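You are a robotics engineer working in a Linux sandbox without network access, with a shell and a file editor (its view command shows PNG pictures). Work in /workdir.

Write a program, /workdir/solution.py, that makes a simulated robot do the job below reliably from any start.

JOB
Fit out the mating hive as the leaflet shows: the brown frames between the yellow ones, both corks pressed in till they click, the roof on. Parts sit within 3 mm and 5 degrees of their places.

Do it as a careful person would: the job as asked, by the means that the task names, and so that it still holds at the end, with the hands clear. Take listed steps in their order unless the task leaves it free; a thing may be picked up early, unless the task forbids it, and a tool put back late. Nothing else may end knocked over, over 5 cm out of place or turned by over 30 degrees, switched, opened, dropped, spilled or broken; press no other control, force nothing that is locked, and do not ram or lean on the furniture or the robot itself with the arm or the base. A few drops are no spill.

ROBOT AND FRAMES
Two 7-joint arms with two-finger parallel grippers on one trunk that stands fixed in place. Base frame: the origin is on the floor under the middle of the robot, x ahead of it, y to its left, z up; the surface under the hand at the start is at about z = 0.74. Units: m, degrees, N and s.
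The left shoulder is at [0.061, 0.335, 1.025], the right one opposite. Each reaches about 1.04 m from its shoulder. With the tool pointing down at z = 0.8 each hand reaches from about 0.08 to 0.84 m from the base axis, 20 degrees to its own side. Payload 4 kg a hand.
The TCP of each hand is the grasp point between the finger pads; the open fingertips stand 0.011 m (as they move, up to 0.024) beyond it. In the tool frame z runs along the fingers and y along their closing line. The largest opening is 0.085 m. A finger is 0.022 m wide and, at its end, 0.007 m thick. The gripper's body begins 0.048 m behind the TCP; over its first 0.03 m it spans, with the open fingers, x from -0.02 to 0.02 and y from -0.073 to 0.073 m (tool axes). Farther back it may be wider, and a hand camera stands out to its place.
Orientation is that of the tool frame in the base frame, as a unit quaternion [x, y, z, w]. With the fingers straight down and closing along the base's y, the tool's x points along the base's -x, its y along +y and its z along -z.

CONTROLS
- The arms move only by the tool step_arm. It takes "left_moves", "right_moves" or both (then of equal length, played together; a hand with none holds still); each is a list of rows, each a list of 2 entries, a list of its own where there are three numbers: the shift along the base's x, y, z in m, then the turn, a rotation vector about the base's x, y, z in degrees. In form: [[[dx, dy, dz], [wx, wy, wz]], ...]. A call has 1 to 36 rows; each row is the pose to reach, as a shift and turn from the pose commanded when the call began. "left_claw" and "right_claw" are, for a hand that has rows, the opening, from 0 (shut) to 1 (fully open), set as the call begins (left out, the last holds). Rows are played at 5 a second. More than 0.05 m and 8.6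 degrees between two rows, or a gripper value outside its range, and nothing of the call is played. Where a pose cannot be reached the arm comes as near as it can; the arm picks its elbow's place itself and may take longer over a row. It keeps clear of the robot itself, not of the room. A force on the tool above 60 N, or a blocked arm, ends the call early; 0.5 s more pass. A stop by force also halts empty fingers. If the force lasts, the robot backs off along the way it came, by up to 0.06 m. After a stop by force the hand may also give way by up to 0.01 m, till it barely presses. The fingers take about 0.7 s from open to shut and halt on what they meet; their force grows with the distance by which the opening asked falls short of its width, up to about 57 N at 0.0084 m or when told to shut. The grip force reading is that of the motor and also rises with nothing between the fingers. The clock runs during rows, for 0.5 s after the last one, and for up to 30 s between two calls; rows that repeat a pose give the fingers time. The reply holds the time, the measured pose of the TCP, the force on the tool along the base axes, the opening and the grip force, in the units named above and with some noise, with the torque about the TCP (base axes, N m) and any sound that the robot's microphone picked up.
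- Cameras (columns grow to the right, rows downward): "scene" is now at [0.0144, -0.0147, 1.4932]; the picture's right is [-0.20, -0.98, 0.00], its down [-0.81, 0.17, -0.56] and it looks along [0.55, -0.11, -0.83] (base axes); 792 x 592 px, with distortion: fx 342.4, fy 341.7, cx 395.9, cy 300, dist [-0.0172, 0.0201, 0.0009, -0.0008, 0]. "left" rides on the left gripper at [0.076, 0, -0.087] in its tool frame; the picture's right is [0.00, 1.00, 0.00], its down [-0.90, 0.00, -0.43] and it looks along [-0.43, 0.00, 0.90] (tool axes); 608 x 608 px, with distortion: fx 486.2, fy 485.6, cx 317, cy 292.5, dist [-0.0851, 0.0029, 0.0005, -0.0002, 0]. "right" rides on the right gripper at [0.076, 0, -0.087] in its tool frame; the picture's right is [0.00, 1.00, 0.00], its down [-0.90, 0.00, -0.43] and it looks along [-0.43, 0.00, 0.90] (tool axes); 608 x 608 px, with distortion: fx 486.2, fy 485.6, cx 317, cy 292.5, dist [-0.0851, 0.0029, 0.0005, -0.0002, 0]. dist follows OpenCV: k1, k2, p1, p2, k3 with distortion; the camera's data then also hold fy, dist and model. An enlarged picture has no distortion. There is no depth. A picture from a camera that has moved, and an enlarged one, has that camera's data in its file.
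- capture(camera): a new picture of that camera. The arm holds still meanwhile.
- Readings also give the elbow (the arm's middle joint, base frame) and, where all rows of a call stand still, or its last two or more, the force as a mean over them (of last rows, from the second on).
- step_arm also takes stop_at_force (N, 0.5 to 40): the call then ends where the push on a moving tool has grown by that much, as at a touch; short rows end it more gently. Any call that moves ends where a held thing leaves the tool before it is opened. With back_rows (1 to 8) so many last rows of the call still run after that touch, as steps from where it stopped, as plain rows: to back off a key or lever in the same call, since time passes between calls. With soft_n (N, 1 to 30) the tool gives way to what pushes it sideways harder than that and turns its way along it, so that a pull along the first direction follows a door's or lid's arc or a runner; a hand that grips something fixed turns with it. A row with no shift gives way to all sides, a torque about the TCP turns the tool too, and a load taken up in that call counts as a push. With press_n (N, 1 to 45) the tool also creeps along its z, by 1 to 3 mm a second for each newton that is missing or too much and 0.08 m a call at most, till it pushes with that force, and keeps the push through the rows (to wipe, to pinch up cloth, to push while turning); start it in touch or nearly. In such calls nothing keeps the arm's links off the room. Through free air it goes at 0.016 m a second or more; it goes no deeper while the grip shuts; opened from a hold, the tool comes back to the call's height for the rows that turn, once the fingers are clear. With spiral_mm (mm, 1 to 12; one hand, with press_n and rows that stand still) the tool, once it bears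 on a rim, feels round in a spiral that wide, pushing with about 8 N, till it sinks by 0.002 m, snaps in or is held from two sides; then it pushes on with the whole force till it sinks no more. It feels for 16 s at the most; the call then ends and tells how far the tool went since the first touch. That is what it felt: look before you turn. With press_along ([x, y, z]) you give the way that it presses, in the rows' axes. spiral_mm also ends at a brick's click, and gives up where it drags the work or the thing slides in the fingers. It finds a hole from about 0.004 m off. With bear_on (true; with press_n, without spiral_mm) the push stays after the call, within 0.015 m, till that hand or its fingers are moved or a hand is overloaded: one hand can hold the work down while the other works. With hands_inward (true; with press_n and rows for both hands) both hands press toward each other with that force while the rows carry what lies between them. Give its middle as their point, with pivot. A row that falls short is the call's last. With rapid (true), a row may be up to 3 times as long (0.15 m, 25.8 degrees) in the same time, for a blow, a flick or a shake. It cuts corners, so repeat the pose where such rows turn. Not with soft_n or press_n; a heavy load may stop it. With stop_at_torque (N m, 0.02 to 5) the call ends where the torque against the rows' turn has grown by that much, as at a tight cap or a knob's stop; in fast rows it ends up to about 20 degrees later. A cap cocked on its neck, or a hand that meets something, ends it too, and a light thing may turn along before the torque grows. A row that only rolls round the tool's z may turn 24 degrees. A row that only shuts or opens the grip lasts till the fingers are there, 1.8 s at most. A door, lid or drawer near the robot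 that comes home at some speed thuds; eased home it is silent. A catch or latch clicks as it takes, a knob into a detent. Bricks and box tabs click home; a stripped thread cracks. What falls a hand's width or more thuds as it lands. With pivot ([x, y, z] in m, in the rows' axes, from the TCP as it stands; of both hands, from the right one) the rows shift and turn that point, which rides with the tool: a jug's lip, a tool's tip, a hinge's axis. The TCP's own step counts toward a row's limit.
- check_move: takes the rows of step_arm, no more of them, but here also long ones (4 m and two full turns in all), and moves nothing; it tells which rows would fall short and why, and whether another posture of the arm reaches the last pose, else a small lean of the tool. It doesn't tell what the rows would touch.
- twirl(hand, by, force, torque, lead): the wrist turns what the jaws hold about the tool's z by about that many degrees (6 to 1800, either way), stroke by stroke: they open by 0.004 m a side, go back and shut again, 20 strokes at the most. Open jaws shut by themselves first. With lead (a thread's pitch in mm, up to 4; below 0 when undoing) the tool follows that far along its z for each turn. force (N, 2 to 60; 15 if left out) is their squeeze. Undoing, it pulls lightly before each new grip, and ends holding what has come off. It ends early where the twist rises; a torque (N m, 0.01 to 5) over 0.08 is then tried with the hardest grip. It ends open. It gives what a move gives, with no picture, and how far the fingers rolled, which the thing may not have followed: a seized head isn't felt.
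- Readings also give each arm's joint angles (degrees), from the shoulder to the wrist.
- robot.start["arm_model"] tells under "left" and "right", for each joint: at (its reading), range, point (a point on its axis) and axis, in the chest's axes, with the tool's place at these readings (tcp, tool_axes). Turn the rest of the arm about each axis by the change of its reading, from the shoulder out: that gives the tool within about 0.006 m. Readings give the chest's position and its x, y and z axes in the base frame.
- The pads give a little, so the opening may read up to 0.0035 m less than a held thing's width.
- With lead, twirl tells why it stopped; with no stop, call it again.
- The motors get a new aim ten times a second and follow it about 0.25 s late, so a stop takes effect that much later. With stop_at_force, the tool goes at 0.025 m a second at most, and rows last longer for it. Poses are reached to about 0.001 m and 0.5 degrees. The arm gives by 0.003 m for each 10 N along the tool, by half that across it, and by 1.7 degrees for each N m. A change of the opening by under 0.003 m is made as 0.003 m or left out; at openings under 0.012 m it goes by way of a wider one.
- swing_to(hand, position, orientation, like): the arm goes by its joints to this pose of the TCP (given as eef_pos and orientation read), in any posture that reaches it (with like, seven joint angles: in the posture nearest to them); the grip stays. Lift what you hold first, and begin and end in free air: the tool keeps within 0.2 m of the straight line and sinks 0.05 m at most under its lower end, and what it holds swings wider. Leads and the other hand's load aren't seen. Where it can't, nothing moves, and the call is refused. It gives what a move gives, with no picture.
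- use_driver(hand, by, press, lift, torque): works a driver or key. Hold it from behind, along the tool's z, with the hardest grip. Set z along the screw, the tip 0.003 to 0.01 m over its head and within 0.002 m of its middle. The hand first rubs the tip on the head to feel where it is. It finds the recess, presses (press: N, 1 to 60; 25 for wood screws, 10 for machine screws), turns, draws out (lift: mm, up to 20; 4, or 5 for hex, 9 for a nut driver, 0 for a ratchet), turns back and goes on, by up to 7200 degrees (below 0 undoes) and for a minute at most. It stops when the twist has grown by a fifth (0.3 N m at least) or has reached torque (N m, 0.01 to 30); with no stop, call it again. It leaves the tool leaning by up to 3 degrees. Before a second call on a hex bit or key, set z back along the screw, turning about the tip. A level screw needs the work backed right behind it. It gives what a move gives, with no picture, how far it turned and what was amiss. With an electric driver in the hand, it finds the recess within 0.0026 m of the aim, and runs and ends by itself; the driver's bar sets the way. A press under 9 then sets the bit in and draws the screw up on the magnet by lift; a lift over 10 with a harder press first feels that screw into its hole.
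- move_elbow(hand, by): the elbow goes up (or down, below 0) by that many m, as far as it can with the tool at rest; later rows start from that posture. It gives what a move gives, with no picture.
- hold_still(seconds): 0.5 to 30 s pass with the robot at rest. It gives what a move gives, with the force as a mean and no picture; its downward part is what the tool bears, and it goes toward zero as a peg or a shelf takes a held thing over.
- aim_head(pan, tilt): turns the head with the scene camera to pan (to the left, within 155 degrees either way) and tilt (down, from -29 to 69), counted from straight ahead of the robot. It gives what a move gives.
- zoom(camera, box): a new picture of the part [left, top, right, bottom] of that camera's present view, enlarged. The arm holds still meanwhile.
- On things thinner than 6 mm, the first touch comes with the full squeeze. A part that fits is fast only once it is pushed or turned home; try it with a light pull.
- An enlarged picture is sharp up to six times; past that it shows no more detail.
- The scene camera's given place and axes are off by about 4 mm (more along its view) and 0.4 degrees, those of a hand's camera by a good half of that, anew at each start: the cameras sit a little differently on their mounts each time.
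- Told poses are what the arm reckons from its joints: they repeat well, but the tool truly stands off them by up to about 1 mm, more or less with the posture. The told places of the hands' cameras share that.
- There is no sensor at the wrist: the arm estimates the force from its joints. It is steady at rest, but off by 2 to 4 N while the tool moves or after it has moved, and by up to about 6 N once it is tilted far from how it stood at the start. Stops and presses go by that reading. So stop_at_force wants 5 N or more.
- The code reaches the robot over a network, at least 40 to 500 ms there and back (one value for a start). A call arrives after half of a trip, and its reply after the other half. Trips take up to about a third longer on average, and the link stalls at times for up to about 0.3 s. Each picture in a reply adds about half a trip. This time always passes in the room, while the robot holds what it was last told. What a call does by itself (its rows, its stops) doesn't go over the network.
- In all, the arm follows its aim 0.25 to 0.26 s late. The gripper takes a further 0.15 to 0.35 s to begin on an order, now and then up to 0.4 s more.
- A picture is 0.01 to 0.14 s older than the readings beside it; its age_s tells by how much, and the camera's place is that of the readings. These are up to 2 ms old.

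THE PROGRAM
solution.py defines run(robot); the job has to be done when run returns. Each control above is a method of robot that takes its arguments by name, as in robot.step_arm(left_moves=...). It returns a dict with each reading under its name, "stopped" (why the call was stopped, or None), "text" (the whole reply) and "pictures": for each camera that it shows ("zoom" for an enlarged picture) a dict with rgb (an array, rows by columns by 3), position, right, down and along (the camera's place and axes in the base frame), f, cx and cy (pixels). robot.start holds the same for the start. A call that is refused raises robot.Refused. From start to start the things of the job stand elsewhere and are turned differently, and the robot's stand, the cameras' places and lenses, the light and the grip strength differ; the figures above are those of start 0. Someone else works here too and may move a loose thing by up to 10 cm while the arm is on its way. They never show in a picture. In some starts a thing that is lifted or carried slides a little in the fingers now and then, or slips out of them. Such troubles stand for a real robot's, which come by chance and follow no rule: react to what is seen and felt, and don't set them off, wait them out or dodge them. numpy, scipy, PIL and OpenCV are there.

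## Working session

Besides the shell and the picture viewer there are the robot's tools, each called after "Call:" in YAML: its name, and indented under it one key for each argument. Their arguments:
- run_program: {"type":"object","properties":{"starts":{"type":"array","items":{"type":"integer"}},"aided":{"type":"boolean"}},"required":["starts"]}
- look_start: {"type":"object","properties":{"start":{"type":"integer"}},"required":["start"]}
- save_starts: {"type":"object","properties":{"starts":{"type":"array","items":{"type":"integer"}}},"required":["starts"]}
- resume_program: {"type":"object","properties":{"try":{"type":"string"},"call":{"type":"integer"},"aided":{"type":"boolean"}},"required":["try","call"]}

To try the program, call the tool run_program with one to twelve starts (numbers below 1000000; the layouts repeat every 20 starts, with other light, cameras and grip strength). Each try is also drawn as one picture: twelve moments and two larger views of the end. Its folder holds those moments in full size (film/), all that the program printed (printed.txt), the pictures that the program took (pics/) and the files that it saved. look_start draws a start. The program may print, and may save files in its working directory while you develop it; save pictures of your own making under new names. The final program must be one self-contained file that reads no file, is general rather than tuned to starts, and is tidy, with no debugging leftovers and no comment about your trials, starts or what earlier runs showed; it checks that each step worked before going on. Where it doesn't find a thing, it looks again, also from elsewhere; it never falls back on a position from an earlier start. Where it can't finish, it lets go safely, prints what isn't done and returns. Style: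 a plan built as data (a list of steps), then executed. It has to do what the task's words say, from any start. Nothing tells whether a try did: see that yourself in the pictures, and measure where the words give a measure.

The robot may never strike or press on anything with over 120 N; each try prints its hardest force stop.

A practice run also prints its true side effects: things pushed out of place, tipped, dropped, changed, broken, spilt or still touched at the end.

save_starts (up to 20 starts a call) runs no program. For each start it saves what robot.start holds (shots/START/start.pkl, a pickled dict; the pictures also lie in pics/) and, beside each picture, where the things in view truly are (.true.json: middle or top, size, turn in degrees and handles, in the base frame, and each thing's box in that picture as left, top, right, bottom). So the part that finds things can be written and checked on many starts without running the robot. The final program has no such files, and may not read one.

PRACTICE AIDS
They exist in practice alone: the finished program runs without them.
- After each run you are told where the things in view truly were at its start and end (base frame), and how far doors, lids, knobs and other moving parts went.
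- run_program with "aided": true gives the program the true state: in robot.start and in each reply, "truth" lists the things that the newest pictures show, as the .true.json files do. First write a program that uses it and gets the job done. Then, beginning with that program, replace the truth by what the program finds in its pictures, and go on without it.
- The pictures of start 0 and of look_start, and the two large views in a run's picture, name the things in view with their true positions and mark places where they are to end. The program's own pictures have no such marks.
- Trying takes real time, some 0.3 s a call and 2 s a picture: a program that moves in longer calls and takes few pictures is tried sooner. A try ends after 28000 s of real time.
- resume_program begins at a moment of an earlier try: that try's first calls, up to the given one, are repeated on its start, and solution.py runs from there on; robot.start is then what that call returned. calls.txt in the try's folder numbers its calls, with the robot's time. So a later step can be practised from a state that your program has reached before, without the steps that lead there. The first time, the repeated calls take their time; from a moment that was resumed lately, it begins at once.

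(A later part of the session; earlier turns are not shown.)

```bash
cd /workdir && cat src/35_search.py src/50_world.py
```

```text
# ---------------------------------------------------------------------------------------------
# Searching the table for a shape
# ---------------------------------------------------------------------------------------------

DIRECTIONS = 8
WHOLE_TABLE = ((0.17, -0.68), (1.0, 0.7))


@lru_cache(maxsize=None)
def stencil(shape, lie, bearing, slant):
    """What is seen of a shape from afar: level edge points with their directions, and spots of each paint."""
    T, far = np.reshape(lie, (4, 4)), 10.0
    camera = pose(apply(T, shape.middle)) @ turn("z", bearing) @ turn("y", slant) @ shift(z=far) @ turn("x", 180)
    line = outline(shape, T, camera, [], shape.radius / 25 / far, 0.7 * MM / far)
    tangents = line.tangents @ T[:3, :3].T
    edges = np.c_[apply(T, line.points), heading(tangents.T) + 90][np.abs(tangents[:, 2]) < 0.92]
    ticks = np.linspace(-1, 1, 70) * shape.radius / far
    rays = np.array([(u, v, 1.0) for u in ticks for v in ticks])
    depth, body, paint, _ = cast_rays(camera, rays, [(shape, T)])
    spots = np.c_[apply(camera, rays * np.minimum(depth, far)[:, None]), paint][body == 0]
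    spots = [spots[spots[:, 3] == p] for p in np.unique(paint[body == 0]) if PAINT_SPREAD[p] < 1]

    def thinned(table, count, step):
        table = table[np.linspace(0, len(table) - 1, count).astype(int)]
        rise = (table[:, 2] / step).round() * step - table[:, 2]
        table[:, :3] += rise[:, None] * camera[:3, 2] / camera[2, 2]
        return table

    step = max(4 * MM, (shape.radius / (32 * MM)).round() * 4 * MM / 2)
    return thinned(edges, 70, step), [thinned(patch, 13, 2 * step) for patch in spots if len(patch) > 25]


def novelty(view, known):
    """For each pixel of a view, how much an edge there counts: little where known things account for one."""
    weights = np.ones(view.rgb.shape[:2], np.float32)
    for thing in known:
        rest = [(t.shape, t.pose) for t in known if t is not thing]
        line = outline(thing.shape, thing.pose, view.pose, rest, 3 / view.focal[0], 1.5 / view.focal[0],
                       keep=lambda local: view.inside(view.pixels(local)))
        for pixel in view.project(apply(thing.pose, line.points)).round().astype(int):
            cv2.circle(weights, tuple(pixel.tolist()), 4, 0.2, -1)
    return weights


class Change:
    """What two scene pictures, one from before a thing went missing and one from after, tell of where it can be."""
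    TICKS = np.linspace(-1.2, 1.2, 721)
    UNSEEN = 0.7

    def __init__(self, before, after, former, known):
        def spread(picture, how):
            return how(picture, np.ones((3, 3), np.uint8))

        self.camera = after.pose
        rays = np.stack(np.broadcast_arrays(self.TICKS[None], self.TICKS[:, None], 1.0), -1)
        pixels = after.pixels(rays)
        seen = after.inside(pixels, 2)
        old, new = (np.log(view.colours(pixels) + 12) for view in (before, after))
        old += np.median((new - old)[seen], axis=0)
        size = np.linalg.norm(new - old, axis=2)
        noise = 3 * np.median(size[seen])
        self.changed = spread(np.clip((size - noise) / 0.06, 0, 1), cv2.dilate)

        def covered(bodies):
            mask = np.zeros(seen.shape, np.uint8)
            mask[seen] = cast_rays(self.camera, rays[seen], bodies)[1] >= 0
            return cv2.dilate(mask, np.ones((5, 5), np.uint8)) > 0

        self.depth = np.zeros(seen.shape)
        self.depth[seen] = np.minimum(cast_rays(self.camera, rays[seen], known)[0],
                                      (TABLE - self.camera[2, 3]) / np.minimum(rays[seen] @ self.camera[2, :3], -0.3))
        self.depth[covered(before.blockers + after.blockers)] = 0
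        vacated = covered([former])

        beyond = np.maximum(new - spread(old, cv2.dilate), spread(old, cv2.erode) - new).max(2)
        sharpness = [np.linalg.norm(spread(log, cv2.dilate) - spread(log, cv2.erode), axis=2) for log in (new, new - old)]
        fresh = (beyond > noise + 0.03) & (np.minimum(*sharpness) > 0.2) & (self.depth > 0) & ~(vacated & covered(known))
        self.changed[vacated] = np.maximum(self.changed[vacated], self.UNSEEN)
        marks = apply(self.camera, (rays * self.depth[..., None])[fresh])
        marks = marks[np.all((marks[:, :2] > WHOLE_TABLE[0]) & (marks[:, :2] < WHOLE_TABLE[1]), axis=1)]
        self.marks = np.random.default_rng(0).permutation(marks)[:300]
        self.weight = len(marks) / max(len(self.marks), 1)

    def allows(self, points):
        """For each point, 1 where something has changed, 0 where nothing has, and in between where that is not seen."""
        local = apply(inverse(self.camera), points)
        steps = (local[..., :2] / local[..., 2:] - self.TICKS[0]) / (self.TICKS[1] - self.TICKS[0])
        column, row = np.moveaxis(np.clip(steps.round().astype(int), 0, len(self.TICKS) - 1), -1, 0)
        return np.where(local[..., 2] > self.depth[row, column] + 6 * MM, self.UNSEEN, self.changed[row, column])

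    def explained_by(self, shape, T):
        """The share of the new edges that lie within the outline of a shape."""
        eye = apply(inverse(T), self.camera[:3, 3])
        slope = (self.marks - self.camera[:3, 3]) @ (T[:3, :3] @ shape.hull[:, :3].T)
        at = (5 * MM - shape.hull[:, :3] @ eye - shape.hull[:, 3]) / np.where(slope == 0, 1e-9, slope)
        within = np.where(slope < 0, at, 0).max(1) < np.where(slope < 0, 1.02, np.minimum(at, 1.02)).min(1)
        return (self.weight * within.sum() + 15) / (self.weight * len(within) + 15)

    def centres(self, radius):
        """The places at which there are many new edges, the most first."""
        marks = self.marks
        while self.weight * len(marks) > 15:
            rays = unit(marks - self.camera[:3, 3])
            near = np.linalg.norm(rays[:, None] - rays, axis=2) * np.linalg.norm(marks - self.camera[:3, 3], axis=1) < 1.5 * radius
            group = near[near.sum(1).argmax()]
            if self.weight * group.sum() > 15:
                yield marks[group].mean(0)
            marks = marks[~group]


class Chart:
    """Views laid out on level planes over a patch of the table: edge directions and tints, cell by cell."""

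    def __init__(self, views, novelties, change, patch, shape, cell):
        self.views, self.novelties, self.change, self.shape, self.cell = views, novelties, change, shape, cell
        self.xs, self.ys = (np.arange(a - shape.radius, b + shape.radius, cell) for a, b in zip(*patch))
        self.layers = {}

    def layer(self, z):
        key = round(z / MM)
        if key not in self.layers:
            grid = np.stack(np.broadcast_arrays(self.xs[:, None], self.ys[None], z), -1)
            shape = grid.shape[:2]
            tensor, tints = np.zeros(shape + (3,), np.float32), np.full(shape + (2,), 9, np.float32)
            best, new = np.zeros(shape), np.ones(shape, np.float32)
            for view in self.views:
                pixels = view.project(grid)
                room = np.minimum(pixels, view.size - 1 - pixels).min(2) - 3
                use = room > best
                if not use.any():
                    continue
                best[use] = room[use]
                span = self.cell * view.focal[0] / np.linalg.norm(grid[use].mean(0) - view.pose[:3, 3])
                soft = cv2.GaussianBlur(view.rgb, (0, 0), max(0.3, 0.35 * span))
                rgb = cv2.remap(soft, pixels.astype(np.float32), None, cv2.INTER_LINEAR, borderMode=cv2.BORDER_REPLICATE)
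                log = np.log(rgb + 12)
                dx, dy = (cv2.Sobel(log, cv2.CV_32F, a, b, scale=0.125) for a, b in ((0, 1), (1, 0)))
                tensor[use] = np.stack([(dx * dx).sum(2), (dx * dy).sum(2), (dy * dy).sum(2)], -1)[use]
                tints[use] = view.tint(rgb)[use]
                new[use] = cv2.remap(self.novelties[view], pixels.astype(np.float32), None, cv2.INTER_LINEAR)[use]
            xx, xy, yy = np.moveaxis(tensor, 2, 0)
            total = (xx + yy + 0.07 ** 2) / np.maximum(new, 0.3)
            allowed = self.change.allows(grid).astype(np.float32) if self.change else 1.0
            edges = []
            for angle in np.arange(DIRECTIONS) * 2 * np.pi / DIRECTIONS:
                along = np.maximum((np.cos(angle) * (xx - yy) + 2 * np.sin(angle) * xy) / total, 0).astype(np.float32)
                edges.append(0.5 * allowed * (along + cv2.dilate(along, np.ones((3, 3), np.uint8))))
            self.layers[key] = edges, tints, {}
        return self.layers[key]

    def paint(self, z, paint):
        _, tints, paints = self.layer(z)
        if paint not in paints:
            paints[paint] = likeness(tints, paint).astype(np.float32)
        return paints[paint]

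    def search(self, lie, height, yaws, count):
        """Scores and poses at which the shape would explain the chart; it lies as `lie`, raised, moved and turned."""
        shape = self.shape
        eye = self.views[0].pose[:3, 3] - (self.xs.mean(), self.ys.mean(), TABLE)
        slant = 15 * round(np.degrees(np.arccos(unit(eye)[2])) / 15)
        rim = int(shape.radius / self.cell) + 2
        rows, columns = len(self.xs) - 2 * rim, len(self.ys) - 2 * rim
        if min(rows, columns) < 1:
            return []
        found, clear = [], max(2, int(min(0.5 * shape.radius, 12 * MM) / self.cell))
        for yaw in yaws:
            def cells(points):
                turned = (points[:, 0] + 1j * points[:, 1]) * np.exp(1j * np.radians(yaw)) / self.cell
                return (np.clip(np.c_[turned.real, turned.imag].round().astype(int), -rim, rim) + rim).tolist()

            bearing = 45 * round((heading(eye) - yaw) / 45) % 360 if slant else 0
            edges, spots = stencil(shape, tuple(lie.ravel().round(4)), bearing, slant)
            score = np.zeros((rows, columns), np.float32)
            for (i, j), (_, _, z, angle) in zip(cells(edges), edges.tolist()):
                direction = int(round((angle + yaw) / 180 * DIRECTIONS)) % DIRECTIONS
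                score += self.layer(height + z)[0][direction][i:i + rows, j:j + columns]
            score /= len(edges)
            for patch in spots:
                fits = sum(self.paint(height + z, int(paint))[i:i + rows, j:j + columns]
                           for (i, j), (_, _, z, paint) in zip(cells(patch), patch.tolist()))
                score *= 0.3 + 0.7 / len(patch) * fits
            for _ in range(count):
                i, j = np.unravel_index(score.argmax(), score.shape)
                if score[i, j] < 0.15:
                    break
                T = shift(self.xs[i + rim], self.ys[j + rim], height) @ turn("z", yaw) @ lie
                found.append((score[i, j] * (0.5 + 0.5 * self.change.explained_by(shape, T) if self.change else 1), yaw, T))
                score[max(0, i - clear):i + clear + 1, max(0, j - clear):j + clear + 1] = 0
        best = []
        for score, yaw, T in sorted(found, key=lambda hint: -hint[0]):
            if all(abs(wrap(yaw - other)) > 25 or np.abs(T - U)[:2, 3].max() > clear * self.cell for _, other, U in best):
                best.append((score, yaw, T))
            if len(best) == count:
                break
        return [(score, T) for score, _, T in best]


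def surface(thing, view, others):
    """Some points of a thing that a view shows: their places in the thing's frame, their paints and their colours."""
    to_camera = inverse(view.pose) @ thing.pose
    corners = apply(to_camera, thing.shape.corners)
    flat = np.clip(corners[:, :2] / np.maximum(corners[:, 2:], 0.02), -1.2, 1.2)
    us, vs = (np.linspace(a, b, 40) for a, b in zip(flat.min(0), flat.max(0)))
    rays = np.stack(np.broadcast_arrays(us[:, None], vs[None], 1.0), -1).reshape(-1, 3)
    depth, body, paints, _ = cast_rays(view.pose, rays, [(t.shape, t.pose) for t in [thing, *others]] + view.blockers)
    pixels = view.pixels(rays)
    seen = (body == 0) & view.inside(pixels)
    return apply(inverse(to_camera), rays[seen] * depth[seen, None]), paints[seen], view.colours(pixels[None])[0, seen]


def paint_agreement(thing, views, others):
    """How well the seen faces of a thing have their paints, for the paint that does worst."""
    scores = {}
    for view in views:
        _, paints, colours = surface(thing, view, others)
        for number in np.unique(paints):
            scores.setdefault(number, []).extend(likeness(view.tint(colours[paints == number]), number))
    return min([np.mean(s) for s in scores.values() if len(s) >= 12], default=0.0)


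def blotchiness(thing, views, others):
    """The share of dark patches on a thing's underside or narrow sides: large where its opening is taken for one."""
    shares, shape = [0.0], thing.shape
    for view in views:
        points, _, colours = surface(thing, view, others)
        for depth in (points[:, 2] - shape.low[2], points[:, 1] - shape.low[1], shape.high[1] - points[:, 1]):
            light = colours[depth < 0.1 * MM].sum(1)
            if len(light) > 25:
                shares.append(np.mean(light < 0.55 * np.percentile(light, 75)))
    return max(shares)


# ---------------------------------------------------------------------------------------------
# Where things are
# ---------------------------------------------------------------------------------------------

FAINT, CONVINCING, PLAIN, BEYOND_DOUBT = 0.18, 0.33, 0.44, 0.55
BENEFIT_OF_DOUBT = 0.1


class Thing:
    """A thing that lies flat on the table (in one of its lies), leans anywhere, or has a carrier (a hand or a thing)."""

    def __init__(self, name, kind):
        self.name, self.kind, self.shape = name, kind, kind.shape
        self.carrier = None
        self.offset = None
        self.lie = kind.lies[0]
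        self.lost = False
        self.seat = None
        self.haunts = []
        self.backdrop = None
        self.mishaps = []
        self.vain_searches = 0
        self.slid = np.zeros(3)

    @property
    def known(self):
        return self.offset is not None and (not isinstance(self.carrier, Thing) or self.carrier.known)

    @property
    def pose(self):
        return self.offset if self.carrier is None else self.carrier.pose @ self.offset

    @pose.setter
    def pose(self, T):
        self.offset = T if self.carrier is None else inverse(self.carrier.pose) @ T

    @property
    def held(self):
        return isinstance(self.carrier, Hand)

    @property
    def stack(self):
        """The thing itself and those that bear it, down to the one on the table or in a hand."""
        return [self] + (self.carrier.stack if isinstance(self.carrier, Thing) else [])

    def pass_to(self, carrier):
        T = self.pose
        self.carrier = carrier
        self.pose = T

    @property
    def middle(self):
        return apply(self.pose, self.shape.middle)

    @property
    def fitted(self):
        return self.carrier is self.seat.base and not self.lost and self.seat.is_filled_by(self)

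    @property
    def flat(self):
        return self.carrier is None and self.lie is not None

    @property
    def yaw(self):
        return heading((self.pose @ inverse(self.lie))[:, 0])

    def cost_of(self, grasp):
        """What speaks against a grasp: its own cost, and that it has failed on this thing."""
        return (grasp.cost + sum(mishap.grasp is grasp for mishap in self.mishaps)) / 2

    def on_table(self, spread, height=0.7):
        """The thing's pose as an unknown, given that it rests on the table."""
        expected = shift(*(self.pose @ inverse(self.lie))[:2, 3], TABLE) @ turn("z", self.yaw) @ self.lie
        yaw = np.degrees(spread * MM / self.shape.radius) if self.kind.symmetry or abs(self.lie[2, 2]) < 0.99 else 0.01
        tilt = np.degrees(0.3 * MM / self.shape.radius)
        return Unknown(self, "offset", (spread, spread, height, tilt, tilt, yaw), inverse(self.lie), expected)

    def unknown(self):
        """The thing's pose as an unknown, with the freedom that the table, the fingers or its seat leave it."""
        if self.flat:
            return self.on_table(6)
        if not self.held:
            mm, degrees = (2, 1.5) if self.carrier else (10, 8)
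            return Unknown(self, "offset", (mm, mm, mm, degrees, degrees, degrees if self.kind.symmetry else 0.01),
                           pose(self.shape.middle))
        grip = self.carrier.grip
        skew = 5 if grip.swivel else 0.7
        spin = 4 if len(grip.grasp.hold.spins) > 1 else skew
        return Unknown(self, "offset", (3, 0.4, 3, skew, 4, spin), grip.grasp.pinch, grip.in_hand)


def placed(things):
    return [(thing.shape, thing.pose) for thing in things]


def evidence(thing, views, others, matches):
    """How well the views bear out that the thing is where it is taken to be, from 0 to 1."""
    share, count = agreement(matches, 1.0)
    return share * min(1.0, count / 30) * paint_agreement(thing, views, others) ** 0.5


def learn_cast(views, others):
    """The table's tint is known, so what a camera makes of it gives that camera's colour cast."""
    tints = []
    spots = np.array([(x, y, TABLE) for x in np.arange(0.3, 0.8, 0.01) for y in np.arange(-0.5, 0.5, 0.01)])
    for view in views:
        local = apply(inverse(view.pose), spots)
        local = local[view.inside(view.pixels(local)) & (local[:, 2] > 0.1)]
        _, body, _, _ = cast_rays(view.pose, local / local[:, 2:], [(t.shape, t.pose) for t in others] + view.blockers)
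        if np.any(body < 0):
            tints.extend(tint(view.colours(view.pixels(local[body < 0])[None])[0]))
    if len(tints) > 100:
        views[0].mount.cast = np.median(tints, axis=0) - TABLE_TINT


@dataclass
class Sighting:
    """Where a thing may be, and the evidence for that."""
    score: float = 0.0
    pose: np.ndarray = None
    lie: np.ndarray = None

    def __lt__(self, other):
        return self.score + 0.03 * (self.lie is not None) < other.score + 0.03 * (other.lie is not None)


class Search:
    """A search of a patch, and perhaps of some headings only, for a thing among others whose places are known."""

    def __init__(self, thing, shape, views, others, patch, change, headings):
        self.kind, self.shape, self.views, self.others = thing.kind, shape, views, others
        self.patch, self.change, self.headings = patch, change, headings or thing.kind.headings
        self.novelties = {view: novelty(view, others) for view in views}

    def room(self, T):
        """How far the shape at a pose is from what is nearest to it; below zero where it would cut into it."""
        return min(lowest([(self.shape, T)]) - TABLE, clearance([(self.shape, T)], placed(self.others)))

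    def tried(self, T, lie, roughness=(), views=None):
        trial = Thing("", self.kind)
        trial.shape, trial.offset, trial.lie = self.shape, T, lie
        near = [view for view in views or self.views if view.inside(view.project(trial.middle), -60)]
        for tolerances in (roughness + (2,), (1.2, 0.7)):
            matches = fit([trial], near, [trial.unknown()], self.others, tolerances)
        for match in matches:
            column, row = match.start.round().astype(int).T
            match.line.weights *= self.novelties[match.view][row, column]
        score = evidence(trial, near, self.others, matches)
        if self.kind is FEEDER:
            score *= 1 - np.clip(blotchiness(trial, near, self.others) - 0.04, 0, 0.2)
        if self.change:
            allowed = self.change.allows(apply(trial.pose, self.shape.skeleton))
            score *= np.minimum(allowed / Change.UNSEEN, 1).mean() ** 2
            score *= min(1.0, 0.7 + 0.45 * self.change.explained_by(self.shape, trial.pose))
        return Sighting(score, trial.pose, lie)

    def best(self, sightings):
        """The best of some sightings; one that floats, cuts into a neighbour or is a twin seen again counts less."""
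        twins = [other.middle for other in self.others if abs(other.shape.radius - self.shape.radius) < 1 * MM]
        sightings = [s for s in sightings if s.score > 0.1
                     and all(np.linalg.norm(apply(s.pose, self.shape.middle) - twin) > 15 * MM for twin in twins)]
        for sighting in sightings:
            sighting.score *= np.exp(-(max(abs(self.room(sighting.pose)) / MM - 3, 0) / 10) ** 2)
        return max(sightings, default=Sighting())

    def yaws(self, lie, cell):
        first, last = self.headings or (0, self.kind.symmetry if abs(lie[2, 2]) > 0.999 else 360)
        return np.linspace(first, last, int(np.radians(last - first) * self.shape.radius / (2 * cell)) + 1, endpoint=False)

    def at(self, places, likely=False):
        """The best sighting round some poses; where it is likely to be, it gets the benefit of the doubt."""
        best = self.best(self.tried(T, None, (4,)) for T in places)
        if likely and best.score and min(apart(T, best.pose)[0] for T in places) < 6 * MM:
            best.score += BENEFIT_OF_DOUBT
        return best

    def on_table(self, lies, charted=None):
        """Try some lies all over the patch, in the given views or else in all of them."""
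        cell = float(np.clip(self.shape.radius / 22, 2 * MM, 5 * MM))
        chart = Chart(charted or self.views, self.novelties, self.change, self.patch, self.shape, cell)
        best = self.best(self.tried(T, lie, (1.2 * cell / MM, 0.7 * cell / MM)) for lie in lies
                         for _, T in chart.search(lie, TABLE, self.yaws(lie, cell), 5) if self.room(T) > -12 * MM)
        while best.score:
            flat, lie = best.pose @ inverse(best.lie), best.lie
            rival = self.best(self.tried(flat @ shift(x * MM) @ turn("z", angle) @ lie, lie, (4,) * (x != 0))
                              for x, angle in self.kind.lookalikes if not (angle and self.headings))
            best, gain = max(best, rival), rival.score - best.score
            if gain < 0.02:
                break
        return best

    def anyhow(self, view):
        """Try all attitudes and heights in one view, and the likeliest of them in all views."""
        cell = max(2 * MM, self.shape.radius / 16)
        chart = Chart([view], self.novelties, self.change, self.patch, self.shape, cell)
        hints = [hint for lie in self.kind.attitudes for height in (0.0, 0.042, 0.084, 0.126)
                 for hint in chart.search(lie, TABLE + height, self.yaws(lie, cell), 2)]
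        likely = (T for _, T in sorted(hints, key=lambda hint: -hint[0]) if abs(self.room(T)) < 25 * MM)
        rough = [self.tried(T, None, (1.5 * cell / MM, cell / MM), [view]) for T in itertools.islice(likely, 220)]
        distinct = []
        for sighting in sorted(rough, reverse=True):
            if not any(is_near(sighting.pose, T, 4 * MM, 3) for T in distinct):
                distinct.append(sighting.pose)
        return self.best(self.tried(T, None, (5, 3)) for T in distinct[:16])
```

```bash
cd /workdir && cat src/20_models.py | cut -c1-170 | sed -n 95,322p
```

```text
def board_shape():
    return Shape([box((-114.5, 114.5), (-72, 72), (0, 8), "wood"), box((-40, 40), (-7, 7), (8, 24), "wood", 1.5)]
                 + [barrel([(12.6, 8), (12.6, 8.1)], "any", at=(k * 79, 0)) for k in BOTH])


def cork_shape():
    return Shape([barrel([(16.5, 8), (16.5, 22)], "brown", rounded=1.0),
                  barrel([(9.7, 0), (12.4, 3.4), (12.4, 8)], "wood")])


def roof_shape():
    solids = [box((-132.5, 132.5), (-8, 8), (62, 83), "moss", 1.5)]
    for k in BOTH:
        solids += [box((k * 116.5, k * 124.5), (-82, 82), (0, 28), "blue", 0.5),
                   box((-116.5, 116.5), (k * 74, k * 82), (0, 28), "blue", 0.5),
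                   prism("x", (k * 116.5, k * 124.5), [(-82, 28), (82, 28), (0, 62)], "blue"),
                   prism("x", (-132.5, 132.5), [(0, 68.4), (0, 63), (k * 91.5, 27), (k * 92, 32.3)], "moss", 0.3)]
    return Shape(solids)


def rest_shape():
    return Shape([box((-35, 35), (-25, 25), (0, 8), "wood", 1.0)]
                 + [box((-35, 35), (k * 2.8, k * 14), (8, 26), "wood", 0.7) for k in BOTH])


def leaflet_shape():
    return Shape([prism("x", (-210, 210), [(-96, 2), (-93, 0), (41, 263), (38, 265)], "paper")])


def fingertip(gap):
    """How far the fingertips stand beyond the TCP at an opening."""
    return np.sqrt((57.5 * MM) ** 2 - (gap / 2 - 5.5 * MM) ** 2) - 33.5 * MM


@lru_cache(maxsize=None)
def gripper_shapes(gap_mm):
    """The fingers and the rest of a hand, in the tool's frame."""
    tip, half = fingertip(gap_mm * MM) / MM, gap_mm / 2
    fingers = []
    body = [box((-19, 19), (-39, 39), (-105, -62), "any"), box((-19, 19), (-22, 22), (-62, -47), "any"),
            barrel([(39, -102), (39, -150), (47, -330)], "any", sides=10), box((-54, -30), (-19, 19), (-121, -84), "any"),
            prism("y", (-14, 14), [(61, -97), (88, -85), (98, -107), (72, -120)], "any"),
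            box((30, 70), (-8, 8), (-127, -104), "any"), box((30, 80), (-46, 46), (-172, -142), "any")]
    for k in BOTH:
        pad = [(half, tip), (half + 7, tip), (half + 9, tip - 10), (half + 11, tip - 38), (half, tip - 38)]
        links = [(half, tip - 38), (half + 12, tip - 38), (half + 33, tip - 46), (62 + gap_mm / 6, -72 - gap_mm / 6),
                 (56 + gap_mm / 6, -82 - gap_mm / 6), (10, -88), (5, -78)]
        fingers += [prism("x", (-11, 11), [(k * y, z) for y, z in pad], "any"),
                    prism("x", (-14, 14), [(k * y, z) for y, z in links], "any")]
    return Shape(fingers, grain=4.0), Shape(body)


def gripper(tool, gap_mm):
    return [(shape, tool) for shape in gripper_shapes(round(gap_mm))]


@lru_cache(maxsize=None)
def link_shape(length):
    return Shape([barrel([(52, -50), (52, length / MM + 50)], "any", sides=8)])


@dataclass(frozen=True)
class Hold:
    """A way to pinch a thing: where, across what (mm), and from which side the fingers come.

    The fingertips reach `bite` beyond the point and stand `play` wider before and after.  The hand may
    swing about the closing line by each of `tilts` (the first is best), and about the upright by `spins`.
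    It may also come askew by `swivels`, and the thing then turns most of the way as the fingers shut.
    For a narrow ledge they bear down and go only `squeeze` short of the width; with no squeeze they just bear down.
    """
    point: tuple
    across: tuple
    width: float
    bite: float
    play: float
    tilts: tuple
    spins: tuple = (0,)
    swivels: tuple = (0,)
    toward: tuple = (0, 0, -1)
    cost: float = 0.0
    tilt_cost: float = 1.0
    squeeze: float = np.inf

    def grasps(self):
        for spin, flip, tilt in itertools.product(self.spins, BOTH, self.tilts):
            y, z = flip * apply(turn("z", spin), self.across), unit(self.toward)
            pinch = pose(np.array(self.point) * MM, np.column_stack([np.cross(y, z), y, z])) @ turn("y", tilt)
            tool = pinch @ shift(z=self.bite * MM - fingertip(self.width * MM))
            yield Grasp(self, pinch, tool, self.cost + self.tilt_cost * ((tilt - self.tilts[0]) / 35) ** 2)


@dataclass(eq=False)
class Grasp:
    """One way to take a hold: the pose of the pinch and of the tool in the thing's frame."""
    hold: Hold
    pinch: np.ndarray
    tool: np.ndarray
    cost: float

    def askew(self, degrees):
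        """A turn of the hand about the pinch, in the thing's frame."""
        point = self.pinch[:3, 3]
        return pose(point, Rotation.from_rotvec(np.radians(degrees) * unit(self.hold.toward)).as_matrix()) @ pose(-point)

    def clears(self, shape):
        """Whether the open hand can come in along its fingers without touching the thing."""
        hands = [gripper(self.tool @ shift(z=-back * MM), self.hold.width + self.hold.play) for back in (0, 12, 25)]
        return all(clearance([body], [(shape, np.eye(4))]) > room * MM for hand in hands for body, room in zip(hand, (1, 4)))


@dataclass(eq=False)
class Kind:
    """A sort of thing: its shape, the turn after which it looks the same, and how it is held.

    The spare holds serve when it has fallen over or lies in a tight spot, and by the drags it can be drawn over
    the table.  `down` is the side on which it is laid out.  At a glance it may be mistaken for its `lookalikes`:
    itself, shifted along its x (mm) and turned about the upright.
    """
    shape: Shape
    symmetry: int
    holds: tuple = ()
    spare_holds: tuple = ()
    drags: tuple = ()
    stands: bool = True
    down: tuple = (0, 0, -1)
    headings: tuple = None
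    lookalikes: tuple = ((0, 180),)

    @cached_property
    def turns(self):
        return [turn("z", angle) for angle in range(0, 360, self.symmetry or 20)]

    @cached_property
    def grasps(self):
        return [grasp for hold in self.holds for grasp in hold.grasps() if grasp.clears(self.shape)]

    @cached_property
    def all_grasps(self):
        return self.grasps + [grasp for hold in self.spare_holds for grasp in hold.grasps() if grasp.clears(self.shape)]

    def resting_on(self, sides):
        """The poses with each of the sides down, without those that look the same."""
        kept = []
        for side in sides:
            if all(apply(alike, side) @ other < np.cos(np.radians(11)) for alike in self.turns for other in kept):
                kept.append(side)
        return [lying(self.shape, side) for side in kept]

    @cached_property
    def lies(self):
        """The ways in which it can rest on the table, the usual one first."""
        return self.resting_on([unit(self.down), *self.shape.steady_sides])

    @cached_property
    def attitudes(self):
        """All ways in which it can lean, some 15 degrees apart."""
        heights, angles = np.linspace(-1, 1, 600), np.arange(600) * np.pi * (3 - np.sqrt(5))
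        radii = np.sqrt(1 - heights ** 2)
        return self.resting_on([*self.shape.steady_sides, *np.c_[radii * np.cos(angles), radii * np.sin(angles), heights]])


def tilts(best, most, step=10):
    return (best,) + tuple(t for t in range(-most, most + 1, step) if t != best)


def across(axis, width, bite, *points, play=12, step=15, spins=(0,), cost=1.0):
    """Holds across one of a thing's axes, to be taken from whichever side leaves the hand room."""
    return tuple(Hold(point, tuple(np.eye(3)["xyz".index(axis)]), width, bite, play, tuple(range(0, 360, step)), spins,
                      toward=(-1, 0, 0) if axis == "z" else (0, 0, -1), cost=1.0 + cost, tilt_cost=0.0) for point in points)


def drags(point, toward, width, *lines):
    """Holds in which the fingertips, set apart along one of the lines, bear on a face."""
    return tuple(Hold(point, line, width, -2 - 11 * np.sin(np.radians(tilt)), 0, (tilt, -tilt), toward=toward,
                      cost=tilt / 15, tilt_cost=0.0, squeeze=0) for line in lines for tilt in (0, 15, 30))


FRAME_DRAGS = drags((10, 0, 51), (-1, 0, 0), 84, (0, 0, 1))
FRAME_HOLDS = (Hold((0, 0, 97), (1, 0, 0), 20, 6, 10, tilts(0, 40)),
               Hold((0, 0, 99), (1, 0, 0), 20, 4, 10, tilts(0, 40), cost=0.5))
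FRAME_SPARES = (across("x", 20, 6, (0, 0, 97), (0, 52, 97)) + across("x", 20, 4, (0, 0, 99), play=5, cost=2.0)
                + across("x", 18, 7, (0, 48, 50), (0, 45, 8), (0, 0, 4))
                + across("z", 10, 6, (0, 65.5, 97), cost=1.5) + across("z", 10, 4, (0, 68.5, 97), cost=2.5)
                + across("y", 6, -3, (0, 50, 50), step=90) + across("z", 6, -3, (0, 0, 3), step=90))

HIVE = Kind(hive_shape(), 360,
            tuple(Hold((x, k * 66, 118), (0, 1, 0), 12, bite, 12, tilts(0, 20), cost=cost)
                  for k in BOTH for x, bite, cost in ((0, 16, 0.0), (-30, 16, 0.2), (80, 4, 2.0)))
            + tuple(Hold((k * 108.5, 0, 118), (1, 0, 0), 12, bite, 12, tilts(0, 20), cost=cost)
                    for k in BOTH for bite, cost in ((16, 0.5), (4, 2.0))))
HOLDER = Kind(holder_shape(), 360, tuple(Hold((x, k * 66, 112), (0, 1, 0), 12, 10, 12, tilts(0, 20), cost=abs(x) / 80)
                                         for k in BOTH for x in (-65, -15, 35)),
              lookalikes=((-50, 0), (50, 0), (-80, 180), (-30, 180), (20, 180)))
BROWN_FRAME = Kind(frame_shape("brown", 8.5), 180, FRAME_HOLDS, FRAME_SPARES, FRAME_DRAGS, stands=False)
YELLOW_FRAME = Kind(frame_shape("yellow", 1.4), 180, FRAME_HOLDS, FRAME_SPARES, FRAME_DRAGS, stands=False)
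GRID = Kind(grid_shape(), 180, (Hold((0, 0, 104), (1, 0, 0), 8, 10, 14, tilts(-10, 50)),),
            across("x", 8, 6, (0, 0, 104), (0, 42, 104)) + across("x", 4, 8, (0, 54, 50), (0, 50, 8), (0, 0, 4))
            + tuple(Hold((0, y, 104), (-0.242, 0, 0.9703), 12, 0, 9, (0,), toward=(-0.9703, 0, -0.242), cost=5.0, squeeze=2.7)
                    for y in (35, -35)),
            drags((2, 0, 55), (-1, 0, 0), 50, (0, 0, 1), (0, 1, 0)), stands=False)
GATE = Kind(gate_shape(), 360,
            (Hold((0, -18, 53), (1, 0, 0), 14, 6, 12, tilts(-10, 50)),)
            + tuple(Hold((0, -2, z), (1, 0, 0), 50, bite, play, tilts(0, 40, 8), swivels=(0, 12, -12, 24, -24),
                         toward=(0, -0.92, -0.39), cost=cost)
                    for z, bite, play, cost in ((44, 7, 14, 0.0), (30, 6, 10, 0.5), (53, 5, 10, 0.6))),
            across("x", 14, 5, (0, -15, 53), (0, -18, 53)) + across("x", 50, 5, (0, -2, 14), (0, -2, 33), (0, -2, 53), cost=1.5)
            + across("y", 4, 8, (0, -2, 14), (17, -2, 28), (-17, -2, 28)) + across("z", 18, 5, (0, -16, 53), cost=1.5),
            stands=False, down=(0, -0.922, -0.388))
FEEDER = Kind(feeder_shape(), 180, (Hold((0, 30.1, 92), (0, 1, 0), 4, 8, 10, tilts(0, 16, 8)),),
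              across("y", 4, 3, (0, 30.1, 93), (0, 56.7, 93), step=10)
              + across("y", 4, 1, *[(-9, y, 94) for y in (30.1, -30.1, 56.7, -56.7)], step=10, cost=1.5)
              + across("x", 44, 8, (0, 0, 88), (0, 0, 12), (0, 42, 50), (0, 42, 86), (0, 42, 14)),
              drags((22, 0, 50), (-1, 0, 0), 54, (0, 0, 1), (0, 1, 0)))
FLOAT = Kind(float_shape(), 180, (Hold((0, 0, 94.5), (1, 0, 0), 14, 7, 14, tilts(-10, 40), tuple(range(0, 180, 30))),),
             across("x", 14, 3.5, (0, 0, 94.5), spins=(0, 45, 90, 135)) + across("x", 6, 4, (0, 0, 50), spins=(0, 90), cost=1.5)
             + across("x", 34, 5, (0, 15, 5.5)) + across("y", 52, 5, (7, 0, 5.5)))
BOARD = Kind(board_shape(), 180, (Hold((0, 0, 19), (0, 1, 0), 14, 4, 16, tilts(0, 40)),),
             across("y", 14, 2, (0, 0, 19), (30, 0, 19)) + across("z", 8, 10, (0, 60, 4), (102, 40, 4), (102, -40, 4), cost=2.0))
CORK = Kind(cork_shape(), 0, (Hold((0, 0, 16), (1, 0, 0), 33, 3.5, 14, tilts(0, 20)),),
            across("x", 33, 4, (0, 0, 15), spins=(0, 90)) + across("z", 22, 6, (0, 0, 11), step=90, cost=1.5),
            drags((0, 0, 22), (0, 0, -1), 0, (1, 0, 0)) + drags((0, 0, 0), (0, 0, 1), 0, (1, 0, 0))
            + drags((16.5, 0, 15), (-1, 0, 0), 8, (0, 1, 0)) + drags((16.5, 0, 15), (-1, 0, 0), 0, (0, 0, 1)))
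ROOF = Kind(roof_shape(), 180, (Hold((0, 0, 76), (0, 1, 0), 16, 5, 16, tilts(0, 30)),),
            across("y", 16, 3, (0, 0, 76), (50, 0, 76)) + across("y", 8, 6, (0, 78, 6), cost=2.0)
            + across("x", 8, 6, (120.5, 0, 6), cost=3.0))
REST = Kind(rest_shape(), 180)
LEAFLET = Kind(leaflet_shape(), 360, headings=(-125, -55))
```

```bash
cd /workdir && cat dev/harness.py dev/lib.py dev/show.py dev/brief.sh | cut -c1-200; grep -n "CONVINCING\b.*=\|BEYOND_DOUBT.*=\|PLAIN.*=" src/*.py
```

```text
# ===== development harness (not part of the final program) =====
import pickle, time, traceback, builtins
LOG = []; FITS = []; PICS = []; TRUTH = {}; STATE = {}
TRUE_NAME = {"hive": "mating hive", "roof": "hive roof", "feeder": "syrup feeder", "float": "feeder float", "first cork": "feed hole cork",
             "second cork": "feed hole cork", "first brown frame": "comb frame", "second brown frame": "comb frame",
             "first yellow frame": "foundation frame", "second yellow frame": "foundation frame"}
def log(*a): LOG.append(" ".join(str(x) for x in a))
def print(*a):
    log("PRINT", *a); builtins.print("[%d]" % STATE.get("calls", 0), " ".join(a).split("stopped in row")[0][:60], "slip" * ("left the tool" in a[0]))
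def f1(v, k=1): return "(" + ",".join(("%." + str(k) + "f") % x for x in v) + ")"
_call = Rig.call
def call(self, control, **kw):
    before = {h.name: h.aim for h in self.hands}
    try: r = _call(self, control, **kw)
    except Trouble as t:
        log("REFUSED", t); raise
    STATE["calls"] = STATE.get("calls", 0) + 1
    if r.get("truth") and r.get("pictures"):
        tr = r["truth"]; tr = tr.get("things", tr) if isinstance(tr, dict) else tr
        TRUTH["now"] = tr
    s = "#%d t%.0f %s" % (STATE["calls"], self.reading["time_s"], control)
    if control == "step_arm":
        h = [h for h in self.hands if h.name + "_moves" in kw][0]; rows = kw[h.name + "_moves"]
        goal = pose(before[h.name][:3, 3] + rows[-1][0], Rotation.from_rotvec(rows[-1][1], degrees=True).as_matrix() @ before[h.name][:3, :3])
        s = s[:-8] + "%s n%d d%s %s at%s err%s %.1fdeg F%s gap%.1f" % (h.name[0].upper(), len(rows), f1(np.array(rows[-1][0]) / MM), " ".join("%s=%s" % (k.split("_")[-1], np.round(v, 2)) for k, v in k
             f1(h.pose[:3, 3] / MM, 0), f1((h.pose - goal)[:3, 3] / MM), apart(h.pose, goal)[1], f1(h.read("wrist_force"), 0), h.gap / MM)
        if len(rows) > 3 and np.linalg.norm(rows[-1][0]) > 0.1: s += " j" + f1(h.read("joint angles"), 0)
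        if r["stopped"]: s += " STOP " + str(r["stopped"])
        extra = {k: v for k, v in r.items() if not k.startswith(("left", "right", "chest", "head")) and k not in ("time_s", "stopped", "text", "pictures", "truth") and not k.startswith("stopped")}
        if extra: s += " " + str(extra)
        if "press_n" in kw and not STATE.get("told"): STATE["told"] = 1; s += "\n" + r["text"]
    elif control == "hold_still" and kw["seconds"] == 0.5 or control in ("capture", "zoom"): return r
    else: s += " " + str(kw.get("camera", kw.get("hand", "")))
    log(s); return r
Rig.call = call
_view = Rig.view
def view(self, camera, picture):
    v = _view(self, camera, picture); v.index = len(PICS)
    PICS.append(dict(camera=camera, call=STATE["calls"], reading={k: x for k, x in self.reading.items() if k not in ("pictures", "text")}, truth=TRUTH.get("now")))
    return v
Rig.view = view
def off_truth(t):
    c = [x for x in TRUTH.get("now") or [] if x["name"] == TRUE_NAME.get(t.name, t.name)]
    if not c: return ""
    x = min(c, key=lambda x: np.linalg.norm(np.array(x["centre"]) - t.middle))
    return " e" + f1((t.middle - x["centre"]) / MM) + ("/%.1f" % (wrap(2 * (heading(t.pose[:, 0]) - x["yaw"])) / 2) if t.kind.symmetry else "")
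_measure = Bench.measure
def snapshot(bench): return [(t.name, t.pose, getattr(t.carrier, "name", None), t.lie) for t in bench.things if t.known]
def measure(self, things, views, tolerances=FINE, more=()):
    before = [t.pose for t in things]; snap = snapshot(self)
    sc = _measure(self, things, views, tolerances, more)
    FITS.append(dict(names=[t.name for t in things], before=snap, state=snapshot(self), views=[(v.index, v.nudge, v.mount.error, v.mount.cast) for v in views]))
    def one(t, b, s):
        out = "%s %.2f mv%.1f/%.1f%s" % (t.name, s, np.linalg.norm(apply(b, t.shape.middle) - t.middle) / MM, apart(b, t.pose)[1], off_truth(t))
        if t.held:
            g = t.carrier.grip.grasp; six = twist(inverse(g.pinch) @ g.tool @ t.offset @ g.pinch)
            out += " inhand" + f1(np.r_[six[:3] / MM, np.degrees(six[3:])])
        return out
    log("   fit%d tol%g" % (len(FITS) - 1, tolerances[0]), " | ".join(one(*x) for x in zip(things, before, sc)))
    return sc
Bench.measure = measure
_change = Change.__init__
def change_init(self, before, after, former, known):
    _change(self, before, after, former, known); self.record = (before.index, after.index, former[1])
    log("   change", "%.0f marks" % (self.weight * len(self.marks)), *[f1(c / MM, 0) for c in itertools.islice(self.centres(former[0].radius), 3)])
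Change.__init__ = change_init
_bsearch = Bench.search
def bsearch(self, thing, views, patch, change=None, headings=None):
    s = _bsearch(self, thing, views, patch, change, headings); s.name = thing.name; s.number = len(FITS)
    FITS.append(dict(names=[thing.name], before=snapshot(self), state=snapshot(self), patch=patch, change=change and change.record, haunts=[b.pose @ o for b, o in thing.haunts if b.known], views=[(v.i
    return s
Bench.search = bsearch
def _tell_search(name):
    inner = getattr(Search, name)
    def outer(self, *a, **k):
        t0 = time.process_time(); r = inner(self, *a, **k); where = ""
        if r.pose is not None:
            t = Thing(self.name, self.kind); t.offset = r.pose
            where = f1(t.middle / MM, 0) + " yaw %.0f up" % heading(r.pose[:, 0]) + f1(r.pose[2, :3], 2) + off_truth(t)
            FITS[self.number].setdefault("found", []).append((name, r.score, r.pose))
        if r.score > 0.1 or name == "anyhow": log("   search%d" % self.number, name, self.name, "%.2f" % r.score, where, "%.1fs" % (time.process_time() - t0))
        return r
    setattr(Search, name, outer)
for _n in ("at", "on_table", "anyhow"): _tell_search(_n)
_advance = Fitter.advance
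def advance(self, part):
    log("=====", part.name, "cpu %.0f" % time.process_time()); _advance(self, part)
    if part.known and part.seat.base.known and part.carrier is part.seat.base:
        log("===== done", part.name, part.fitted, "miss %.1f mm %.1f deg" % (part.seat.miss(part)[0] / MM, part.seat.miss(part)[1]))
Fitter.advance = advance
_route = route
def route(*a):
    r = _route(*a); STATE["route"] = r; return r
def _tell(name):
    inner = getattr(Fitter, name)
    def outer(self, o, *a):
        log("  >", name, o.part.name, o.hand.name, "cost %.1f" % STATE["route"].cost, o.grasp.hold.point, "tilt %.0f strain %.1f crowd %.1f drop %.0f swivel %d" % (np.degrees(np.arccos(-o.tool[2, 2].c
        return inner(self, o, *a)
    setattr(Fitter, name, outer)
_tell("take"); _tell("put"); _tell("slide")
def _tell2(name):
    inner = getattr(Fitter, name)
    def outer(self, *a):
        log("  >", name); return inner(self, *a)
    setattr(Fitter, name, outer)
for _n in ("hand_over", "set_aside", "press"): _tell2(_n)
_run = run
def run(robot):
    t0 = time.process_time()
    try: _run(robot)
    except Exception:
        builtins.print('CRASH', traceback.format_exc()[-200:] if "dev stop" not in traceback.format_exc() else "(dev stop)"); log(traceback.format_exc())
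    finally:
        log("cpu %.0f s" % (time.process_time() - t0))
        open("log.txt", "w").write("\n".join(LOG) + "\n")
        pickle.dump(dict(fits=FITS, pics=PICS), open("fits.pkl", "wb"))
import json, glob, pickle, time, sys, os
from types import SimpleNamespace as NS
for f in sorted(glob.glob('/workdir/src/*.py')): exec(compile(open(f).read(),f,'exec'))
np.set_printoptions(suppress=True,linewidth=160)
exec('def load'+open('/workdir/dev/dims.py').read().split('def load')[1])
TKINDS={'mating hive':HIVE,'frame holder':HOLDER,'foundation frame':YELLOW_FRAME,'comb frame':BROWN_FRAME,'queen grid':GRID,'syrup feeder':FEEDER,'feeder float':FLOAT,'entrance gate':GATE,'crown board
def true_pose(t):
    k=TKINDS[t['name']]; mid=k.shape.middle.copy()
    if t['name']=='leaflet': mid[1]=0
    return shift(*t['centre'])@turn('z',t['yaw'])@turn('x',t['tilt'] if t['name']=='entrance gate' else 0)@shift(*-mid)
def truth(s):
    T={}
    for c in ['scene','left','right']:
        for t in json.load(open(f'/workdir/shots/{s}/pics/000_{c}.true.json'))['things']:
            if t['name'] in TKINDS: T[(t['name'],tuple(t['centre']))]=t
    out=[]
    for t in T.values():
        o=T_(TKINDS[t['name']].shape,true_pose(t)); o.name=t['name']; out.append(o)
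    return out
def start_views(s):
    d=pickle.load(open(f'/workdir/shots/{s}/start.pkl','rb'))
    V={c:View(c,p,Mount()) for c,p in d['pictures'].items()}
    bl=[(sh,pose(d[h+'_eef_pos'],Rotation.from_quat(d[h+'_orientation']).as_matrix())) for h in ('left','right') for sh in gripper_shapes(85)]
    for c,v in V.items(): v.blockers=bl; v.name=f'{s}{c}'
    return V,d
LEAF={0:(0.879,-0.179,-91),1:(0.837,0.039,-82),3:(0.819,0.001,-85),5:(0.887,0.066,-93),6:(0.836,-0.104,-90),7:(0.833,-0.089,-90),10:(0.929,0.035,-82),13:(0.843,-0.026,-87),14:(0.936,-0.056,-95),16:(0.
_truth=truth
def truth(s):
    s%=20; out=_truth(s); names=[t.name for t in out]
    def add(name,c,yaw,tilt=0):
        if name not in names:
            o=T_(TKINDS[name].shape,true_pose(dict(name=name,centre=c,yaw=yaw,tilt=tilt))); o.name=name; out.append(o)
    if s in LEAF: add('leaflet',[*LEAF[s][:2],0.873],LEAF[s][2])
    if s==19: add('entrance gate',[0.757,0.043,0.745],150,67)
    if s==16: add('frame holder',[0.679,0.124,0.802],-90)
    return out
class FakeRobot:
    class Refused(Exception): pass
def survey_views(s):
    recs=pickle.load(open(f'/workdir/survey/{s}/survey.pkl','rb'))
    files=[f[:-4] for f in sorted(glob.glob(f'/workdir/survey/{s}/*.png')) if '/000_' not in f]
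    rb=FakeRobot(); rb.start=pickle.load(open(f'/workdir/shots/{s}/start.pkl','rb')); rig=Rig(rb); V=[]
    for r,f in zip(recs,files):
        d=json.load(open(f+'.json')); d['rgb']=cv2.imread(f+'.png')[:,:,::-1]; rig.reading=r['reading']
        v=rig.view(r['camera'],d); v.name=f'{s} '+f.split('/')[-1]; V.append(v)
    return rig,V
SURVEYED=[0,1,3,5,6,7,10,13,14,16,17,19]
class Run:
    def __init__(s,name):
        s.dir=sorted(glob.glob(f'/workdir/runs/{name}*'))[0]; d=pickle.load(open(s.dir+'/fits.pkl','rb')); s.fits,s.pics=d['fits'],d['pics']
        s.files=sorted([f[:-4] for f in glob.glob(s.dir+'/pics/*.png') if '/000_' not in f],key=lambda f:int(f.split('/')[-1].split('_')[0]))
        rb=FakeRobot(); rb.start=pickle.load(open('/workdir/shots/0/start.pkl','rb')); rb.start['chest position']=s.pics[0]['reading']['chest position']; s.rig=Rig(rb)
    def view(s,i,nudge=None,error=None,cast=None):
        f=s.files[i]; d=json.load(open(f+'.json')); d['rgb']=cv2.imread(f+'.png')[:,:,::-1]; s.rig.reading=s.pics[i]['reading']
        v=s.rig.view(s.pics[i]['camera'],d); v.name='%s #%d'%(f.split('/')[-1],s.pics[i]['call'])
        if nudge is not None: v.nudge=nudge; v.mount.error=error; v.mount.cast=cast
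        return v
    def fit(s,n,key='state'):
        F=s.fits[n]; V=[s.view(*x) for x in F['views']]; th={}
        for name,T,c,lie in F[key]:
            th[name]=t=Thing(name,KINDS[name]); t.offset=T; t.lie=lie
        for name,T,c,lie in F[key]:
            if c in th: th[name].pass_to(th[c])
            elif c:
                h=[h for h in s.rig.hands if h.name==c][0]; th[name].pass_to(h); k=KINDS[name]
                g=min(k.grasps,key=lambda g:(lambda a:a[0]/MM+a[1])(apart(inverse(g.tool),th[name].offset))); h.grip=NS(grasp=g,part=th[name],swivel=0,in_hand=inverse(g.tool))
        return Bench(s.rig,list(th.values())),[th[n] for n in F['names']],V
sys.tracebacklimit=4
# show.py run cols size fit[:view]... -> /tmp/show.png (crop round the fitted things)
exec(open('/workdir/dev/lib.py').read())
R=Run(sys.argv[1]); cols=int(sys.argv[2]); size=int(sys.argv[3]); ims=[]
for a in sys.argv[4:]:
    if a[0]=='p':
        i=min(range(len(R.pics)),key=lambda i:abs(R.pics[i]['call']-int(a[1:]))); v=R.view(i); im=cv2.imread(R.files[i]+'.png'); k=size/max(im.shape[:2]); im=cv2.resize(im,None,fx=k,fy=k,interpolation
    n,_,k=a.partition(':'); b,things,V=R.fit(int(n))
    for v in ([V[int(k)]] if k else V):
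        px=v.project(apply(things[-1].pose,things[-1].shape.corners)); lo=np.clip(px.min(0)-25,0,v.size-40); hi=np.clip(px.max(0)+25,40,v.size); sc=min(4,size/(hi-lo).max())
        im=overlay(v,things,sc,[t for t in b.things if t not in things]); lo,hi=(lo*sc).astype(int),(hi*sc).astype(int)
        im=im[lo[1]:hi[1],lo[0]:hi[0]].copy(); cv2.putText(im,f'fit{n} '+v.name,(4,14),0,0.5,(0,255,255),1); ims.append(im)
montage(ims,cols,'/tmp/show.png')
#!/bin/bash
# brief.sh RUN FROMCALL LINES [width]: only decisions, searches and troubles
awk -v c="$2" -v n="$3" '/^#/{k=substr($1,2)+0; if(k>=c) f=1} f&&(/^  >|PRINT|REFUSED|change|Error|STOP.*(block|over|left the)/||/search.* 0\.[4-9]/){print "["k"]" $0; if(++m>=n) exit}' /workdir/runs/
src/50_world.py:7:FAINT, CONVINCING, PLAIN, BEYOND_DOUBT = 0.18, 0.33, 0.44, 0.55
```

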